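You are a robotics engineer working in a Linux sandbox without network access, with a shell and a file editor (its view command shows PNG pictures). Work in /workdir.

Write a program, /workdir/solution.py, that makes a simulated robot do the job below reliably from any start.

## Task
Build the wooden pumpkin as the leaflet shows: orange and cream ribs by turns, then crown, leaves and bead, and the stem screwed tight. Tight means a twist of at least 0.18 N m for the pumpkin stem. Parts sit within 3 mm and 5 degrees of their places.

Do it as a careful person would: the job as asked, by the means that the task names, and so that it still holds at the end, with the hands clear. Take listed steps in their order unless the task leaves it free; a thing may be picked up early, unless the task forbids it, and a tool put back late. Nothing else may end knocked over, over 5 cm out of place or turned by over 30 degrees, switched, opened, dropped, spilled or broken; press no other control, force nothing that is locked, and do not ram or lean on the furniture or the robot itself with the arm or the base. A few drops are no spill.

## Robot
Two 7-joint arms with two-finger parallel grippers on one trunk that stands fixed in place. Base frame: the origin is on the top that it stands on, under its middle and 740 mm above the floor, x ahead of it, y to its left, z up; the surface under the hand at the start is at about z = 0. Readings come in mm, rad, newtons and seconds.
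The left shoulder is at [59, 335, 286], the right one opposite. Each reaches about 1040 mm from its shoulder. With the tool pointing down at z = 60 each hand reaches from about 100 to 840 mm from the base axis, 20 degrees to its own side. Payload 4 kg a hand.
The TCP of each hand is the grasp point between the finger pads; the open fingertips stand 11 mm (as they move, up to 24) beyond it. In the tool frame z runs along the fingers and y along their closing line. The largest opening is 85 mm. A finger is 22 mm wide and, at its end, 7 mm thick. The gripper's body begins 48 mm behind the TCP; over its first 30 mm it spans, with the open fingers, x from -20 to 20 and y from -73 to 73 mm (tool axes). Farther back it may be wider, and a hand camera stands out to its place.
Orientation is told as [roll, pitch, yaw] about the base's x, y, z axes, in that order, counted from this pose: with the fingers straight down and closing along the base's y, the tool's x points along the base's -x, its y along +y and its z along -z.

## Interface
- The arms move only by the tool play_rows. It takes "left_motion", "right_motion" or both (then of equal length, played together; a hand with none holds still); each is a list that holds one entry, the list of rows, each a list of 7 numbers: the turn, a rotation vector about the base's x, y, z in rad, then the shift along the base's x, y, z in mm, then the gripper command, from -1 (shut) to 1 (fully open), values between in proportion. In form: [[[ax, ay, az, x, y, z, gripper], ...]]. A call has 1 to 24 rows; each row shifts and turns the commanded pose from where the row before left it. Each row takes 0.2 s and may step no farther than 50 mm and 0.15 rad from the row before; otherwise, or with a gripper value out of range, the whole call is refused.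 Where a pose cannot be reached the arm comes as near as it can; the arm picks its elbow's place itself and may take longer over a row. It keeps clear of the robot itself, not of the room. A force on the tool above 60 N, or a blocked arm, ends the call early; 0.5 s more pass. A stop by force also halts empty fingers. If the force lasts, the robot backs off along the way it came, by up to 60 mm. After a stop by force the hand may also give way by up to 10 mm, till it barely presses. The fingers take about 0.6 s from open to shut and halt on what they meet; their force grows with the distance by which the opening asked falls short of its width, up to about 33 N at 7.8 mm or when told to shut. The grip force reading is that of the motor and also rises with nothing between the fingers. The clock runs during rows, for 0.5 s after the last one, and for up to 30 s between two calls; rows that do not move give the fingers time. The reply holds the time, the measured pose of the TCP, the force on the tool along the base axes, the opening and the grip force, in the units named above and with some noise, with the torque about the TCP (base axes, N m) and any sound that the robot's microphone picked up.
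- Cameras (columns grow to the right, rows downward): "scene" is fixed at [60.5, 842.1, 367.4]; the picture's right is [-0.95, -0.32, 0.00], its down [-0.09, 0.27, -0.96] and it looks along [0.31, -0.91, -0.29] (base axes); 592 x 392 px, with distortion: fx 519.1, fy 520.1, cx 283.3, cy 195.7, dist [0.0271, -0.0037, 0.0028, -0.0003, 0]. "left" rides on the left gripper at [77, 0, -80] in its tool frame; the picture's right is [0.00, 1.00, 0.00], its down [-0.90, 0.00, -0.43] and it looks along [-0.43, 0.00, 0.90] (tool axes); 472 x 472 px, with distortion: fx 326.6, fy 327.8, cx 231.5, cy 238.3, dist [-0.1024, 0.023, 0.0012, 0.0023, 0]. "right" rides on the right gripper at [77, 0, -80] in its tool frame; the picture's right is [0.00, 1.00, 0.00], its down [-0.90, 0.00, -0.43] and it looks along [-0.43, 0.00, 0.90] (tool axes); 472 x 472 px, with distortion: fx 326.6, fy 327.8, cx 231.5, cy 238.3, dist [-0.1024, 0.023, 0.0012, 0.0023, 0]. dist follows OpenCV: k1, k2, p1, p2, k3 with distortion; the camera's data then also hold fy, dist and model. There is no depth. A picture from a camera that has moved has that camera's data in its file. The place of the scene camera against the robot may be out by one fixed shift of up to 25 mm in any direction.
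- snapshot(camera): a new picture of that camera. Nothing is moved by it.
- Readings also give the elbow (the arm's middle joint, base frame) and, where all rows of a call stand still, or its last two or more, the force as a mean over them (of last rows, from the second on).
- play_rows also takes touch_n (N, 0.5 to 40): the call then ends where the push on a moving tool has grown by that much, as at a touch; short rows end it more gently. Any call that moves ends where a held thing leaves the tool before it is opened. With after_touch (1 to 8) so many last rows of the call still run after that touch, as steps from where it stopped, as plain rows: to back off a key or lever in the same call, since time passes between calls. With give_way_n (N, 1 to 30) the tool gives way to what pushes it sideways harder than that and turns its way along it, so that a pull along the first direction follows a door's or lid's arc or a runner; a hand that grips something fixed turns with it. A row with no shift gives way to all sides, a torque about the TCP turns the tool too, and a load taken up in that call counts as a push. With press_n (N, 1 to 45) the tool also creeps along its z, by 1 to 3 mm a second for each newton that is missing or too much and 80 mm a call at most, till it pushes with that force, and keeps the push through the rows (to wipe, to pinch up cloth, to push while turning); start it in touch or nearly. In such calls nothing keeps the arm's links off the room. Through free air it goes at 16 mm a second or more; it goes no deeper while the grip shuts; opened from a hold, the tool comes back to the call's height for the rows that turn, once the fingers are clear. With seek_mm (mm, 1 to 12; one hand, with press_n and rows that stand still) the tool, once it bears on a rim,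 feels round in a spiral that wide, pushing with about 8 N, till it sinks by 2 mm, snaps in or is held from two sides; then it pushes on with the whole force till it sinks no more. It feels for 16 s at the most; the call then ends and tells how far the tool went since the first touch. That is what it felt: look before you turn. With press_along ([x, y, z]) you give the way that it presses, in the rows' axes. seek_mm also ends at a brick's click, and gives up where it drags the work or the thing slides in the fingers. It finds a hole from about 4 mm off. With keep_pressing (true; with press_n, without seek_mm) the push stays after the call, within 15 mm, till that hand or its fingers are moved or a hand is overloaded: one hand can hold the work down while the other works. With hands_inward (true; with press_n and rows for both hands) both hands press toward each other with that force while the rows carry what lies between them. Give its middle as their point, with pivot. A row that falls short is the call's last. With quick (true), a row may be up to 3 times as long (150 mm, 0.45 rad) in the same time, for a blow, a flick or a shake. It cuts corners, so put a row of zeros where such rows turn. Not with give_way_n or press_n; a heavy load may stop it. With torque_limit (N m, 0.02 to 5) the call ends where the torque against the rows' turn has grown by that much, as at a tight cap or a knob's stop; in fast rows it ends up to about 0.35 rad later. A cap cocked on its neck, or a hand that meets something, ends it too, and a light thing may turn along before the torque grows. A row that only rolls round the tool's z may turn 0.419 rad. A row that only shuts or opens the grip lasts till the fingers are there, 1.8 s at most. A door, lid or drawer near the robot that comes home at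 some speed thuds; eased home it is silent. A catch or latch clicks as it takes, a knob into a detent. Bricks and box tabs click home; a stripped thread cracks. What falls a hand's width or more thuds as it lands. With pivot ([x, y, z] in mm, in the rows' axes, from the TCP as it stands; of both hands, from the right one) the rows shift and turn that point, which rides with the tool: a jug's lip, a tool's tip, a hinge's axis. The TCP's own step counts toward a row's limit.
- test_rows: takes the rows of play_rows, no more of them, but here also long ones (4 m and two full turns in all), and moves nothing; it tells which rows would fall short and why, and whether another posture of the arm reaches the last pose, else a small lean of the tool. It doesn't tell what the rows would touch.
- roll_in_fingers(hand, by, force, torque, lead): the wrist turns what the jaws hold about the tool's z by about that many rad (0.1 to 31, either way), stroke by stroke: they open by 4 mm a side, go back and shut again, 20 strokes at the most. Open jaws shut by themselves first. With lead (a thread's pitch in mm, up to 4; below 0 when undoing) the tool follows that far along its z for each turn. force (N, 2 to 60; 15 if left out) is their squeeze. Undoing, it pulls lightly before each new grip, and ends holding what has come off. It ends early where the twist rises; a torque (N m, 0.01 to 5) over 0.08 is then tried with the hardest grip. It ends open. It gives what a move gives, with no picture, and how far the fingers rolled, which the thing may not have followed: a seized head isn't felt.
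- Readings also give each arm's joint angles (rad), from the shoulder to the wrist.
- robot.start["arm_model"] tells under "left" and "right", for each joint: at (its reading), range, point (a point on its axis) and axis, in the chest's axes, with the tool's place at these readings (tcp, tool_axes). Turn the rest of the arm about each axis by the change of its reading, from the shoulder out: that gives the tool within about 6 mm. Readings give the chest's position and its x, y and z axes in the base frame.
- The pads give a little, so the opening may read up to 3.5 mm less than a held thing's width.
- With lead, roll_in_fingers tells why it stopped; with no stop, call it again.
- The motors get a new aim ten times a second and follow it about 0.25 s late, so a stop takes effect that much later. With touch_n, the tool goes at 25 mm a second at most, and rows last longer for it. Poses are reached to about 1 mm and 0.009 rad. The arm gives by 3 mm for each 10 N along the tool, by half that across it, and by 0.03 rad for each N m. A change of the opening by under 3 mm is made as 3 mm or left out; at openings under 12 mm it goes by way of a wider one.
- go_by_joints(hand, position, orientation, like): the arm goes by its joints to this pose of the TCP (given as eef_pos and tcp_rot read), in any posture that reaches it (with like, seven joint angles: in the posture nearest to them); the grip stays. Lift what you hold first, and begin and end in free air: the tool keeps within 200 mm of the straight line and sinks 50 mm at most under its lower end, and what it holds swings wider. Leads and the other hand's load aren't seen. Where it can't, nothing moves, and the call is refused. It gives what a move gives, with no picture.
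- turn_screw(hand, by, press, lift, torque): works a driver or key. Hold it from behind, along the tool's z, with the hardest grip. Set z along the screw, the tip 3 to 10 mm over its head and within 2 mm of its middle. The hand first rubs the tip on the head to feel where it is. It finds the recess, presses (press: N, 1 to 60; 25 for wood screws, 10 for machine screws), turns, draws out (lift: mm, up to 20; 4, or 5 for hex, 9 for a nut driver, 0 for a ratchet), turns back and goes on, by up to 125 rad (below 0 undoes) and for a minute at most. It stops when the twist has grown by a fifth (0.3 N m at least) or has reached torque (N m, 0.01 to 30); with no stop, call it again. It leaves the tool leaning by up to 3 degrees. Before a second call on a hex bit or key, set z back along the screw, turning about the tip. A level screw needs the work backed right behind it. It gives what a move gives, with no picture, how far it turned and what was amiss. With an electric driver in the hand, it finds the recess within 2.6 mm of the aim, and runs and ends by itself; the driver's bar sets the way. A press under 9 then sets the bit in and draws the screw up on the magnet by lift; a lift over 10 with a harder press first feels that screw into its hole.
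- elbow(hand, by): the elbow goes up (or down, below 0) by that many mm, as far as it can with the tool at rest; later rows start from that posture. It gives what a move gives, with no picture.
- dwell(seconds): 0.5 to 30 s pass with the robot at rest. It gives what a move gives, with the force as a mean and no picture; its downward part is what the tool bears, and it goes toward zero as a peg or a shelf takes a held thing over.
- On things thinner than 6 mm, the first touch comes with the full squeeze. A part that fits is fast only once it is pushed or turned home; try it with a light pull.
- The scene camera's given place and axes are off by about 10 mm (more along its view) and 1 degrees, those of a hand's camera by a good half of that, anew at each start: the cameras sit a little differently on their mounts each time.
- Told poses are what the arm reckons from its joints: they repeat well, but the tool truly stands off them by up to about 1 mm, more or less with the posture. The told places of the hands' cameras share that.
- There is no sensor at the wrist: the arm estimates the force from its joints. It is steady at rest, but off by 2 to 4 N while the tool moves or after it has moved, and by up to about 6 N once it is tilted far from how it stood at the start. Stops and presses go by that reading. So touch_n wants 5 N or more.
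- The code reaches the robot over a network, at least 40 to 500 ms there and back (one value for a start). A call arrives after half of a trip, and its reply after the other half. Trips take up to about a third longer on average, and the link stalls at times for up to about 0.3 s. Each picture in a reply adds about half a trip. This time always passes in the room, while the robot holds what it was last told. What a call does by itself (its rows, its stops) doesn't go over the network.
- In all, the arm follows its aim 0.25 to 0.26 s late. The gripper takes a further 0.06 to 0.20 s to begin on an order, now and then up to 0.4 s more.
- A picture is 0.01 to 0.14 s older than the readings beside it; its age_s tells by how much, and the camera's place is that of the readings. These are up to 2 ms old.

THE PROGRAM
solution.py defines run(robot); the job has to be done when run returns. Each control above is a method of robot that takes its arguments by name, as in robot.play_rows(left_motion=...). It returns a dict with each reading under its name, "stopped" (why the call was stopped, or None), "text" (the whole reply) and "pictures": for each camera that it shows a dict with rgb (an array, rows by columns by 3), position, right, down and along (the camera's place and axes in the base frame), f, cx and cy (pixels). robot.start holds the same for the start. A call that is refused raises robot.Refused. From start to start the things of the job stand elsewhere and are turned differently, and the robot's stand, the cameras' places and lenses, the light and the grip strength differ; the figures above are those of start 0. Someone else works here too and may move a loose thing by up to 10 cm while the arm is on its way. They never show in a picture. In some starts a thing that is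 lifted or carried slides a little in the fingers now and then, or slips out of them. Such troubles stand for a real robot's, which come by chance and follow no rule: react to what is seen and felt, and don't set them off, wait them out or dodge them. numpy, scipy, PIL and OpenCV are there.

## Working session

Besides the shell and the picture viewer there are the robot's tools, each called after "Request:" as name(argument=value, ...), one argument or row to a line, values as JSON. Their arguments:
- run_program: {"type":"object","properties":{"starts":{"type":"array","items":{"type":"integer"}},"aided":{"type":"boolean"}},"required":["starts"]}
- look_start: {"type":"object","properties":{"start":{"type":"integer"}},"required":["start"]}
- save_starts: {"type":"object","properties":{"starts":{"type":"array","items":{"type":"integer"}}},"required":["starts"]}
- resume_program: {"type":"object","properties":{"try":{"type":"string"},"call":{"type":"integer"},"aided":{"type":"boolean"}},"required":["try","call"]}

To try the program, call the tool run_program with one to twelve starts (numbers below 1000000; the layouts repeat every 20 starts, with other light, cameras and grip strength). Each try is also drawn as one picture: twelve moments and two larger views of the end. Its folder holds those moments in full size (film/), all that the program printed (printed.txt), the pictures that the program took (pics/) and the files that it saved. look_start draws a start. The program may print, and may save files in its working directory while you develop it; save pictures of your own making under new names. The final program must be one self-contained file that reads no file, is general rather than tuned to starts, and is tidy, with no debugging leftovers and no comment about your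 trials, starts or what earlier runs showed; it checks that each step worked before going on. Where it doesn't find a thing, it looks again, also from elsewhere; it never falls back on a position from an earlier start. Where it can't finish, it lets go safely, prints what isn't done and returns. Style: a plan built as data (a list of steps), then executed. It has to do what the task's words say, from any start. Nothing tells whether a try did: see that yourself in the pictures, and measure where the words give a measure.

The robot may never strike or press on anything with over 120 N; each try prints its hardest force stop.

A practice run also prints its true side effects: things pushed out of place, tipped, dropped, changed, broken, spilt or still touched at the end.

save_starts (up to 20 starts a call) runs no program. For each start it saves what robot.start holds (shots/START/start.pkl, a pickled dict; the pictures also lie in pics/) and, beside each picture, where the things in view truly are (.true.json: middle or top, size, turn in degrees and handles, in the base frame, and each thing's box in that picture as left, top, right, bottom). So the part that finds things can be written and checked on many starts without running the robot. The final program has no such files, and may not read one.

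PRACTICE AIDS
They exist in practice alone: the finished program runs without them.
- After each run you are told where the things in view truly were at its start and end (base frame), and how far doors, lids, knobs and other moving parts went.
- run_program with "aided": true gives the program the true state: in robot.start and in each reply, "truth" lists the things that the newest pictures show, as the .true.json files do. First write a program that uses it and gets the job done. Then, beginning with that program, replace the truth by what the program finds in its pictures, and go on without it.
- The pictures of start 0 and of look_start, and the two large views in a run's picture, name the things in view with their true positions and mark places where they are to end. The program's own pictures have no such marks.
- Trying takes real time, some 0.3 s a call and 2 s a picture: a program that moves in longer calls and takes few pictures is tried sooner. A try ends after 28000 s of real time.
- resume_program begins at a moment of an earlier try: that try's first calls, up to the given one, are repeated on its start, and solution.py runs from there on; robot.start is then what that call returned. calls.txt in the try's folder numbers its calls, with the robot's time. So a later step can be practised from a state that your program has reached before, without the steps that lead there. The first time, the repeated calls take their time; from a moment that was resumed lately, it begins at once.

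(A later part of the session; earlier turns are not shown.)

```bash
cd /workdir; wc -l src/*.py; ls dev; ls runs | tail -15
```

```text
  235 src/a_geometry.py
   97 src/b_kit.py
  168 src/c_vision.py
  128 src/d_finding.py
  210 src/e_arm.py
   64 src/f_grasps.py
  104 src/g_hand.py
  156 src/h_moving.py
  164 src/i_watching.py
  113 src/j_finding_again.py
  186 src/j_handling.py
  288 src/k_fitting.py
  110 src/l_plan.py
 2023 total
_state.py
build.sh
c1.py
cal011.pkl
cal0_left.npy
data.py
e1.py
e10.py
e11.py
e2.py
e3.py
e4.py
e5.py
e6.py
e7.py
e8.py
e9.py
ed.py
geo.py
k1.py
k2.py
k3.py
k4.py
k5.py
k6.py
layouts.py
lib0.py
m1.py
m10.py
m11.py
m12.py
m13.py
m14.py
m15.py
m16.py
m17.py
m18.py
m2.py
m20.py
m21.py
m22.py
m23.py
m3.py
m4.py
m5.py
m6.py
m7.py
m8.py
m9.py
mock.py
mont.py
n1.py
n10.py
n2.py
n3.py
n4.py
n5.py
n6.py
n7.py
n8.py
n9.py
off.py
p1.py
p2.py
p3.py
par.sh
q.npy
q1.py
q2.py
q3.py
q4.py
q5.py
q6.py
so.py
spy.py
state.py
stub.py
sum.py
top.py
truths.pkl
v1.py
w1.py
x1.py
x2.py
021_start147
021_start148
021_start153
022_start141
022_start144
022_start151
022_start152
022_start154
022_start155
022_start156
022_start158
022_start160
022_start163
022_start167
022_start168
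```

```bash
cd /workdir; cat src/a_geometry.py src/b_kit.py src/c_vision.py
```

```text
"""Builds the wooden pumpkin: ribs by turns, then crown, leaves, bead and the stem screwed tight.

All lengths are in mm, all poses are 4 x 4 matrices in the robot's base frame.
"""
import itertools
from collections import namedtuple
from contextlib import suppress
from copy import copy
from functools import lru_cache, partial

import cv2
import numpy as np
from numpy import radians
from numpy.linalg import inv, norm
from scipy.interpolate import CubicSpline
from scipy.ndimage import gaussian_filter1d
from scipy.optimize import least_squares
from scipy.sparse.csgraph import dijkstra
from scipy.spatial.transform import Rotation


class Failed(Exception):
    """Something that was tried did not work."""


class NoWay(Failed):
    """There is no way to do something."""


class Lost(Failed):
    """A thing is not where it was thought to be."""

    def __init__(self, thing):
        super().__init__(f"the {thing.name} is not where it was")
        self.thing = thing


# ------------------------------------------------------------------ geometry

def shift(x=0.0, y=0.0, z=0.0):
    pose = np.eye(4)
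    pose[:3, 3] = x, y, z
    return pose


def turn(x=0.0, y=0.0, z=0.0):
    """The pose that a rotation vector stands for."""
    pose = np.eye(4)
    pose[:3, :3] = cv2.Rodrigues(np.array([x, y, z], float))[0]
    return pose


def nudge(change):
    """A shift and a rotation vector, six numbers, as a pose."""
    return shift(*change[:3]) @ turn(*change[3:])


def flat(x, y, yaw, z=0.0):
    return shift(x, y, z) @ turn(z=yaw)


def yaw_of(pose):
    return np.arctan2(pose[1, 0], pose[0, 0])


def level(pose):
    """The pose as it would be upright on the bench."""
    return flat(*pose[:2, 3], yaw_of(pose))


def turn_between(start, end):
    """The rotation vector, in base axes, that leads from one pose to the other."""
    return Rotation.from_matrix(end[:3, :3] @ start[:3, :3].T).as_rotvec()


def apart(first, second):
    """How far two poses differ, a turn counting as the way of a point 100 mm out."""
    return norm((first - second)[:3, 3]) + 100 * norm(first[:3, :3] - second[:3, :3]) / np.sqrt(2)


def carry(pose, points):
    """The points as they lie after a pose, or after each of a stack of poses."""
    points = np.asarray(points, float)
    if pose.ndim == 2:
        return points @ pose[:3, :3].T + pose[:3, 3]
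    return points @ pose[:, :3, :3].transpose(0, 2, 1) + pose[:, None, :3, 3]


def unit(vectors):
    return vectors / np.maximum(norm(vectors, axis=-1, keepdims=True), 1e-9)


def wrap(angle):
    return (angle + np.pi) % (2 * np.pi) - np.pi


def circle(radius, corners=48):
    angles = np.arange(corners) * 2 * np.pi / corners
    return radius * np.column_stack([np.cos(angles), np.sin(angles)])


def oblong(x0, x1, y0, y1):
    return np.array([[x0, y0], [x1, y0], [x1, y1], [x0, y1]], float)


def anticlockwise(outline):
    outline = np.asarray(outline, float)
    return outline if cv2.contourArea(outline.astype(np.float32), True) > 0 else outline[::-1]


# Points on edges, each with its direction, the normals of the two faces that meet there,
# and whether it lies on the rim of a (dark) hole.
Edges = namedtuple("Edges", "point along face other_face rim")


def edge_points(starts, ends, face, other_face, rim=False, spacing=2.5):
    counts = np.maximum(1, np.round(norm(ends - starts, axis=1) / spacing)).astype(int)
    edge = np.repeat(np.arange(len(starts)), counts)
    part = np.concatenate([(np.arange(n) + 0.5) / n for n in counts])[:, None]
    return Edges(starts[edge] + part * (ends - starts)[edge], unit(ends - starts)[edge],
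                 face[edge], other_face[edge], np.full(len(edge), rim))


def join_edges(several):
    return Edges(*(np.concatenate(column) for column in zip(*several)))


class Solid:
    """An outline drawn out along z. The levels are heights or pairs of height and scale.

    A plate is known by its top edge alone, as the lower one melts into its shadow.
    """

    def __init__(self, outline, levels, holes=(), frame=np.eye(4), plate=False):
        self.outline, self.plate = anticlockwise(outline), plate
        self.heights, self.scales = np.array([(z, 1.0) if np.isscalar(z) else z for z in levels], float).T
        self.holes = [anticlockwise(hole) for hole in holes]
        self.frame, self.inverse = frame, inv(frame)
        self.low = np.append(self.outline.min(0), self.heights[0])
        self.high = np.append(self.outline.max(0), self.heights[-1])
        self.cell = max(0.25, (self.high - self.low)[:2].max() / 300)
        self.corner = self.low[:2] - 20 * self.cell
        inside = np.zeros(((self.high - self.low)[1::-1] / self.cell).astype(int) + 41, np.uint8)
        cv2.fillPoly(inside, [np.round((self.outline - self.corner) / self.cell).astype(np.int32)], 1)
        self.field = self.cell * (cv2.distanceTransform(1 - inside, cv2.DIST_L2, 5)
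                                  - cv2.distanceTransform(inside, cv2.DIST_L2, 5) + inside)

    def moved(self, pose):
        solid = copy(self)
        solid.frame, solid.inverse = pose @ self.frame, inv(pose @ self.frame)
        return solid

    def distance(self, local):
        """Signed distance of points given in the solid's own frame."""
        z = local[..., 2]
        scale = np.interp(z, self.heights, self.scales)
        cells = (local[..., :2] / scale[..., None] - self.corner) / self.cell
        held = np.clip(cells, 0, np.array(self.field.shape[::-1]) - 1)
        index = np.round(held).astype(int)
        across = scale * (self.field[index[..., 1], index[..., 0]] + self.cell * norm(cells - held, axis=-1))
        beyond = np.maximum(self.heights[0] - z, z - self.heights[-1])
        return np.where((across > 0) & (beyond > 0), np.hypot(across, beyond), np.maximum(across, beyond))

    def blocks(self, points, eye, margin):
        """Which of the points the solid hides from the eye (both in the solid's own frame)."""
        way = eye - points
        way = np.where(np.abs(way) < 1e-6, 1e-6, way)
        room = max(margin, 0.0)
        first, last = (self.low - room - points) / way, (self.high + room - points) / way
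        enter = np.maximum(np.minimum(first, last).max(1), 0)
        leave = np.minimum(np.maximum(first, last).min(1), 1)
        hidden = leave > enter
        steps = enter[hidden, None] + (leave - enter)[hidden, None] * np.linspace(0.02, 0.98, 24)
        rays = points[hidden, None] + steps[..., None] * way[hidden, None]
        hidden[hidden] = self.distance(rays).min(1) < margin
        return hidden

    def rings(self):
        return np.array([np.column_stack([self.outline * scale, np.full(len(self.outline), z)])
                         for z, scale in zip(self.heights, self.scales)])

    @property
    def corners(self):
        return carry(self.frame, self.rings().reshape(-1, 3))

    def edges(self):
        rings = self.rings()
        ahead = np.roll(rings, -1, axis=1)
        sides = unit(np.cross((ahead - rings)[:-1], rings[1:] - rings[:-1]))
        up = np.broadcast_to([0.0, 0.0, 1.0], rings[0].shape)
        faces = [(-up, -up), (0.01 * sides[0] - up, up)] if self.plate else zip([-up, *sides], [*sides, up])
        found = [edge_points(ring, following, *pair) for ring, following, pair in zip(rings, ahead, faces)]
        found += [edge_points(rings[k], rings[k + 1], sides[k], np.roll(sides[k], 1, axis=0), spacing=1.5)
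                  for k in range(len(sides))]
        for hole in self.holes:
            ring = np.column_stack([hole, np.full(len(hole), self.heights[-1])])
            ahead = np.roll(ring, -1, axis=0)
            up = np.broadcast_to([0.0, 0.0, 1.0], ring.shape)
            found.append(edge_points(ring, ahead, up, unit(np.cross(up, ahead - ring)), True, 2.0))
        point, along, face, other_face, rim = join_edges(found)
        axes = self.frame[:3, :3].T
        return Edges(carry(self.frame, point), along @ axes, face @ axes, other_face @ axes, rim)


def block(x0, x1, y0, y1, z0, z1, **more):
    return Solid(oblong(x0, x1, y0, y1), [z0, z1], **more)


class Shape:
    """A rigid thing made of solids, with a thinned-out set of points on it for clearance checks."""

    def __init__(self, *solids, spacing=8.0):
        self.solids = solids
        self.edges = join_edges([solid.edges() for solid in solids])
        outer = self.edges.point[~self.edges.rim]
        self.points = outer[np.unique(np.round(outer / spacing), axis=0, return_index=True)[1]]
        self.low, self.high = outer.min(0), outer.max(0)
        self.middle = (self.low + self.high) / 2

    def distance(self, pose, points, within=60.0):
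        """Distance of the points from the thing at this pose, exact up to the given size."""
        local = carry(inv(pose), points)
        result = norm(np.maximum(0, np.maximum(self.low - local, local - self.high)), axis=-1)
        near = result < within
        if near.any():
            result[near] = np.min([solid.distance(carry(solid.inverse, local[near])) for solid in self.solids], 0)
        return result

    def hides(self, pose, points, eye, margin):
        hidden = np.zeros(len(points), bool)
        for solid in self.solids:
            into = solid.inverse @ inv(pose)
            hidden |= solid.blocks(carry(into, points), carry(into, eye), margin)
        return hidden


# ------------------------------------------------------------------ the shapes of the kit and of the hand

def curve(knots, count):
    knots = np.array(knots, float)
    run = np.append(0, np.cumsum(norm(np.diff(knots, axis=0), axis=1)))
    return CubicSpline(run, knots)(np.linspace(0, run[-1], count))


def slots(inner, outer, width):
    return [oblong(inner, outer, -width / 2, width / 2) @ turn(z=k * SLOT_ANGLE)[:2, :2].T for k in range(10)]


def leaf(blade):
    """A leaf: a round eye with the hole at the origin, and the blade along x."""
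    blade = curve(blade, 22)
    angles = np.linspace(1, -1, 30) * (np.pi - np.arctan2(blade[0, 1], blade[0, 0]))
    eye = norm(blade[0]) * np.column_stack([-np.cos(angles), np.sin(angles)])
    outline = np.vstack([blade[:0:-1], eye, blade[1:-1] * [1, -1]])
    return Shape(Solid(outline, [0, 8], [circle(HOLE, 16)], plate=True), spacing=5)


SLOT_ANGLE = np.pi / 5
HOLE = 4.3
ROD_TOP = 184.0
UPRIGHT = turn(x=np.pi / 2)
FLIPS = (np.eye(4), turn(z=np.pi))
BASE = Shape(Solid(circle(70, 120), [0, 8]), Solid(circle(68, 120), [8, 24], slots(42.7, 57.3, 6.6)),
             Solid(circle(11, 24), [24, 108]),
             Solid(circle(36, 60), [108, 120], slots(18.7, 31.3, 6.6)),
             Solid(circle(4, 16), [120, ROD_TOP]))

# A rib's frame is that of the base when the rib sits in the slots on the x axis.
RIB_OUTLINE = np.vstack([
    [(40, 24), (43.1, 24), (43.1, 16.7), (44.4, 15.3), (55.8, 15.3), (57.1, 16.7), (57.1, 24)],
    curve([(59.2, 24), (72.8, 32.9), (85.2, 46.5), (93.8, 63.4), (98.1, 85.6), (95.1, 107.8), (84.5, 128.2),
           (69.4, 140.8), (53.3, 143.3), (43.5, 140.8), (36.7, 134)], 50),
    [(16.4, 134), (16.4, 120.2), (19.2, 120.2), (19.2, 114.7), (20.5, 113.4), (29.8, 113.4), (31.1, 114.7), (31.1, 120.2)],
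    curve([(47.6, 120.3), (57.6, 121), (67.6, 114.5), (75, 103.1), (78.4, 85.4), (75.1, 65.9), (66.3, 51.3),
           (53.6, 41.7), (40, 39.3)], 40)])
RIB = Shape(Solid(RIB_OUTLINE, [-3, 3], frame=UPRIGHT), spacing=6)
RIB_TABS = np.array([[25.1, 0, 113.4], [50.1, 0, 15.3]])
TAB_LENGTH = 8.7
RIB_BAND = np.array([88.2, 0, 85.5])

RACK_SEATS = [shift(0, 42 * k, -9.7) for k in range(-2, 3)]
RACK = Shape(block(3.3, 74.5, -105.3, 105.3, 0, 14), block(3.3, 15, -105.3, 105.3, 14, 97),
             block(3.3, 34.5, -105.3, 105.3, 97, 110), block(29, 51, -127, 127, 0, 4))

CROWN = Shape(Solid(circle(33.1, 72), [0, 12], [circle(HOLE, 16)], plate=True), spacing=5)
LARGE_LEAF = leaf([(7.7, 10.5), (14.2, 15.6), (20.8, 18.7), (28.4, 20), (37.9, 18.9), (47.4, 15), (56.8, 9.2), (66.6, 0)])
SMALL_LEAF = leaf([(8.4, 10.1), (14.2, 13.4), (22.7, 15.1), (32.2, 13.1), (41.7, 8), (50.5, 0)])
BEAD = Shape(Solid(circle(14, 36), [(0, 0.9), (3.5, 0.975), (7, 1), (10.5, 0.975), (14, 0.9)], [circle(HOLE, 16)]), spacing=5)
STEM = Shape(Solid(circle(16.1, 6), [(0, 1), (24.5, 0.753), (42.2, 0.78), (45.1, 0.65)]), spacing=5)
ROUND, LEAVES = (BASE, CROWN, BEAD), (LARGE_LEAF, SMALL_LEAF)
FLATS = np.pi / 3  # from one face of the stem to the next
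STROKE = 2 * FLATS
TWIST = 0.28

# The leaflet on its stand: the origin is the middle of its front edge, and x points to its back.
LEAFLET = Shape(Solid([(0, 0), (195, 0), (195, 6), (150, 6), (155, 268), (145, 268)], [-212, 212], frame=UPRIGHT))

TRUNK = Shape(Solid(circle(49, 16), [0, 55]), block(-32, 32, -32, 32, 55, 88), block(-112, 72, -26, 26, 85, 106),
              Solid(circle(18, 12), [0, 700], frame=shift(2, 0, 100) @ turn(y=-0.235)),
              block(-190, 30, -120, 120, 780, 1050))


def fingertip(width):
    """How far the fingertips stand beyond the TCP at this opening."""
    return np.sqrt(57.15 ** 2 - (width / 2 - 5.7) ** 2) - 32.8


def pad_shape(width):
    tip, gap = fingertip(width), width / 2
    outline = [(-11, tip - 38), (11, tip - 38), (11, tip - 3), (8, tip), (-8, tip), (-11, tip - 3)]
    return Shape(*(Solid(outline, [gap, gap + 7.2], frame=side @ UPRIGHT) for side in FLIPS))


def knuckle_shape(width):
    tip, gap = fingertip(width), width / 2
    outline = [(gap + 1, tip - 42), (gap + 28, tip - 42), (gap + 34, tip - 52), (64 + 0.14 * width, -66 - 0.35 * width),
               (30, -90), (max(1, 0.3 * gap), -60)]
    return Shape(block(-20, 20, -43, 43, -105, -48),
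                 *(Solid(outline, [-19, 19], frame=side @ turn(z=np.pi / 2) @ UPRIGHT) for side in FLIPS))


@lru_cache(maxsize=None)
def finger_shape(width):
    tip, gap = fingertip(width), width / 2
    return Shape(*pad_shape(width).solids, *knuckle_shape(width).solids,
                 *(block(-8, 8, gap + 7, gap + 14, tip - 42, tip - 6, frame=side) for side in FLIPS))


@lru_cache(maxsize=None)
def hand_shape(width):
    return Shape(*finger_shape(width).solids, Solid(circle(39, 12), [-200, -105]), block(-57, -30, -19, 19, -125, -86),
                 block(35, 84, -45, 45, -170, -138), block(62, 102, -15, 15, -119, -85), spacing=7)

# ------------------------------------------------------------------ pictures and edge fitting

class View:
    """One picture of a hand's camera. Its pose is the told one, corrected by how the camera sits on its mount."""

    def __init__(self, picture, hand):
        self.rgb, self.hand = picture["rgb"], hand
        self.told = np.eye(4)
        axes = np.column_stack([picture[name] for name in ("right", "down", "along")])
        self.told[:3, :3] = Rotation.from_matrix(axes).as_matrix()
        self.told[:3, 3] = picture["position"]
        self.focal = np.array([picture["f"], picture.get("fy", picture["f"])])
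        self.centre = np.array([picture["cx"], picture["cy"]])
        self.dist = picture.get("dist", np.zeros(5))
        self.size = np.array(self.rgb.shape[1::-1])
        self.fingers = finger_shape(round(hand.width)), hand.pose

    def blurred(self, blur=0.7):
        return cv2.GaussianBlur(np.float32(self.rgb), (0, 0), blur)

    @property
    def pose(self):
        return self.told @ self.hand.mounting

    def pixels(self, points, pose=None):
        """Where points of the base frame show; those out of sight land far outside the picture."""
        pose = self.pose if pose is None else pose
        local = (points - pose[:3, 3]) @ pose[:3, :3]
        depth = np.maximum(local[..., 2], 1e-3)
        x, y = np.clip(local[..., 0] / depth, -1.3, 1.3), np.clip(local[..., 1] / depth, -1.3, 1.3)
        k1, k2, p1, p2, k3 = self.dist
        r2 = x * x + y * y
        gain = 1 + r2 * (k1 + r2 * (k2 + r2 * k3))
        bent = np.stack([x * gain + 2 * p1 * x * y + p2 * (r2 + 2 * x * x),
                         y * gain + 2 * p2 * x * y + p1 * (r2 + 2 * y * y)], -1)
        return np.where(local[..., 2:] > 1, self.centre + self.focal * bent, -1000.0)

    def shows(self, pixels, border=0.0):
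        return ((pixels >= border) & (pixels <= self.size - 1 - border)).all(-1)

    def sample(self, image, pixels):
        """The image's values at an array (rows, columns, 2) of pixel places."""
        return cv2.remap(image, pixels.astype(np.float32), None, cv2.INTER_LINEAR, borderMode=cv2.BORDER_REPLICATE)


def visible_edges(view, shape, pose, others):
    """The shape's outline and hole rims in this view: points (own frame), outward pixel normals, rim flags."""
    edges, eye = shape.edges, view.pose[:3, 3]
    sight = unit(carry(inv(pose), eye) - edges.point)
    facing, other_facing = (sight * edges.face).sum(1), (sight * edges.other_face).sum(1)
    keep = np.where(edges.rim, facing > 0.3, (facing > 0) != (other_facing > 0))
    point, along, face, other_face, rim = (column[keep] for column in edges)
    placed = carry(pose, point)
    pixels = view.pixels(placed)
    keep = view.shows(pixels, 8) & ~shape.hides(pose, placed, eye, -0.6)
    lifted = placed + 3.0 * unit(eye - placed)
    for other, other_pose in [*others, view.fingers]:
        keep[keep] = ~other.hides(other_pose, lifted[keep], eye, 1.5)
    tangent = view.pixels(carry(pose, point + 0.5 * along)) - pixels
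    keep &= norm(tangent, axis=1) > 0.25 * 0.5 * view.focal[0] / norm(eye - placed, axis=1)
    normal = unit(tangent[:, ::-1] * [1, -1])
    outward = np.where(rim[:, None], other_face, unit(face + other_face))
    normal *= np.sign(((view.pixels(carry(pose, point + 0.5 * outward)) - pixels) * normal).sum(1))[:, None]
    return point[keep], normal[keep], rim[keep]


def edge_strength(step, rim):
    """How well a colour step (outside less inside) stands for an edge: holes must be the darker side."""
    light = step.mean(-1)
    return np.where(rim, np.maximum(-light, 0), np.sqrt(0.35 * light ** 2 + ((step - light[..., None]) ** 2).sum(-1)))


def pivoted(pose, middle, yaw):
    """The pose turned about the upright line through one of its points."""
    centre = carry(pose, middle)
    return shift(*centre) @ turn(z=yaw) @ shift(*-centre) @ pose


def nearby_poses(pose, middle, reach, swing, steps):
    """Poses on the bench within reach of this one and turned by up to swing; the middle one is the pose itself."""
    parts = np.linspace(-1, 1, 2 * steps + 1)
    turns = np.array([pivoted(pose, middle, yaw) for yaw in np.unique(swing * parts)])
    return (np.array([shift(reach * x, reach * y) for x in parts for y in parts])[:, None] @ turns).reshape(-1, 4, 4)


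def steps_across(view, image, poses, points, outward):
    """For each pose and each point on the outline, the image's value just outside less that just inside."""
    pixels = view.pixels(carry(poses, points))
    return view.sample(image, pixels + outward) - view.sample(image, pixels - outward)


def best_pose(view, shape, poses, others, blur=1.5):
    """Of poses that lie close together, the one whose outline meets the most edges in the picture."""
    point, normal, rim = visible_edges(view, shape, poses[len(poses) // 2], others)
    if len(point) < 12:
        return poses[len(poses) // 2]
    some, image = slice(None, None, max(1, len(point) // 300)), view.blurred(blur)
    strengths = (edge_strength(steps_across(view, image, batch, point[some], blur * normal[some]), rim[some])
                 for batch in np.array_split(poses, 1 + len(poses) // 200))
    return poses[np.concatenate([(strength / (strength + 10)).sum(1) for strength in strengths]).argmax()]


Matches = namedtuple("Matches", "point pixel normal weight reach tried")


def match_edges(view, shape, pose, others, within):
    """For each visible edge point, the picture's nearest strong edge within so many mm (or two pixels) across it."""
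    point, normal, rim = visible_edges(view, shape, pose, others)
    if not len(point):
        return Matches(point, normal, normal, np.zeros(0), np.zeros(0), 0)
    placed = carry(pose, point)
    pixels = view.pixels(placed)
    reach = np.clip(within * view.focal[0] / norm(placed - view.pose[:3, 3], axis=1), 2, 14)[:, None]
    offsets = np.arange(-reach.max() - 1.5, reach.max() + 1.51, 0.25)
    lines = pixels[:, None] + offsets[:, None] * normal[:, None]
    aside, image = normal[:, None, ::-1] * [0.8, -0.8], view.blurred()
    profile = sum(view.sample(image, lines + k * aside) for k in (-1, 0, 1)) / 3
    strength = edge_strength(4 * gaussian_filter1d(profile, 2.0, axis=1, order=1, mode="nearest"), rim[:, None])
    peaks = (strength >= np.roll(strength, 1, 1)) & (strength > np.roll(strength, -1, 1)) & (np.abs(offsets) <= reach)
    best = (peaks * strength * np.exp(-0.7 * (offsets / reach) ** 2)).argmax(1).clip(1, len(offsets) - 2)
    rows = np.arange(len(point))
    before, top, after = (strength[rows, best + k] for k in (-1, 0, 1))
    offset = offsets[best] + 0.125 * (before - after) / np.minimum(before - 2 * top + after, -1e-6)
    found = peaks[rows, best] & (top > 2.0)
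    weight = top / (top + 5.0)
    return Matches(point[found], (pixels + offset[:, None] * normal)[found], normal[found],
                   weight[found], reach[found, 0], len(point))


def misfit(view, pose, matches, camera=None):
    """Pixel distances between the matched edges and the model at this pose."""
    return ((view.pixels(carry(pose, matches.point), camera) - matches.pixel) * matches.normal).sum(1)


Fit = namedtuple("Fit", "pose share count")


def fit_pose(views, shape, pose, spread, others=(), axes=None, stages=(3.0, 2.0, 1.0, 0.0)):
    """Moves a shape till its edges meet those in the pictures.

    spread gives the expected error along and about the axes (the base's, through the shape's middle,
    unless a frame is given); zero keeps that freedom fixed. The result tells which share of the
    visible edge was found, and at how many points.
    """
    spread = np.asarray(spread, float)
    free = spread > 0
    axes = shift(*carry(pose, shape.middle)) if axes is None else axes
    start = inv(axes) @ pose

    def posed(amounts):
        change = np.zeros(6)
        change[free] = amounts * spread[free]
        return axes @ nudge(change) @ start

    def errors(amounts):
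        moved = posed(amounts)
        return np.concatenate([4.0 * found.weight / found.reach * misfit(view, moved, found) for view, found in matched]
                              + [np.repeat(amounts, 9) / 3])

    amounts = np.zeros(free.sum())
    for within in stages:
        matched = [(view, match_edges(view, shape, posed(amounts), others, within)) for view in views]
        if free.any():
            amounts = least_squares(errors, amounts, loss="cauchy", max_nfev=25).x
    pose = posed(amounts)
    close = sum(int((np.abs(misfit(view, pose, found)) < 1.2).sum()) for view, found in matched)
    return Fit(pose, close / max(1, sum(found.tried for _, found in matched)), close)
```

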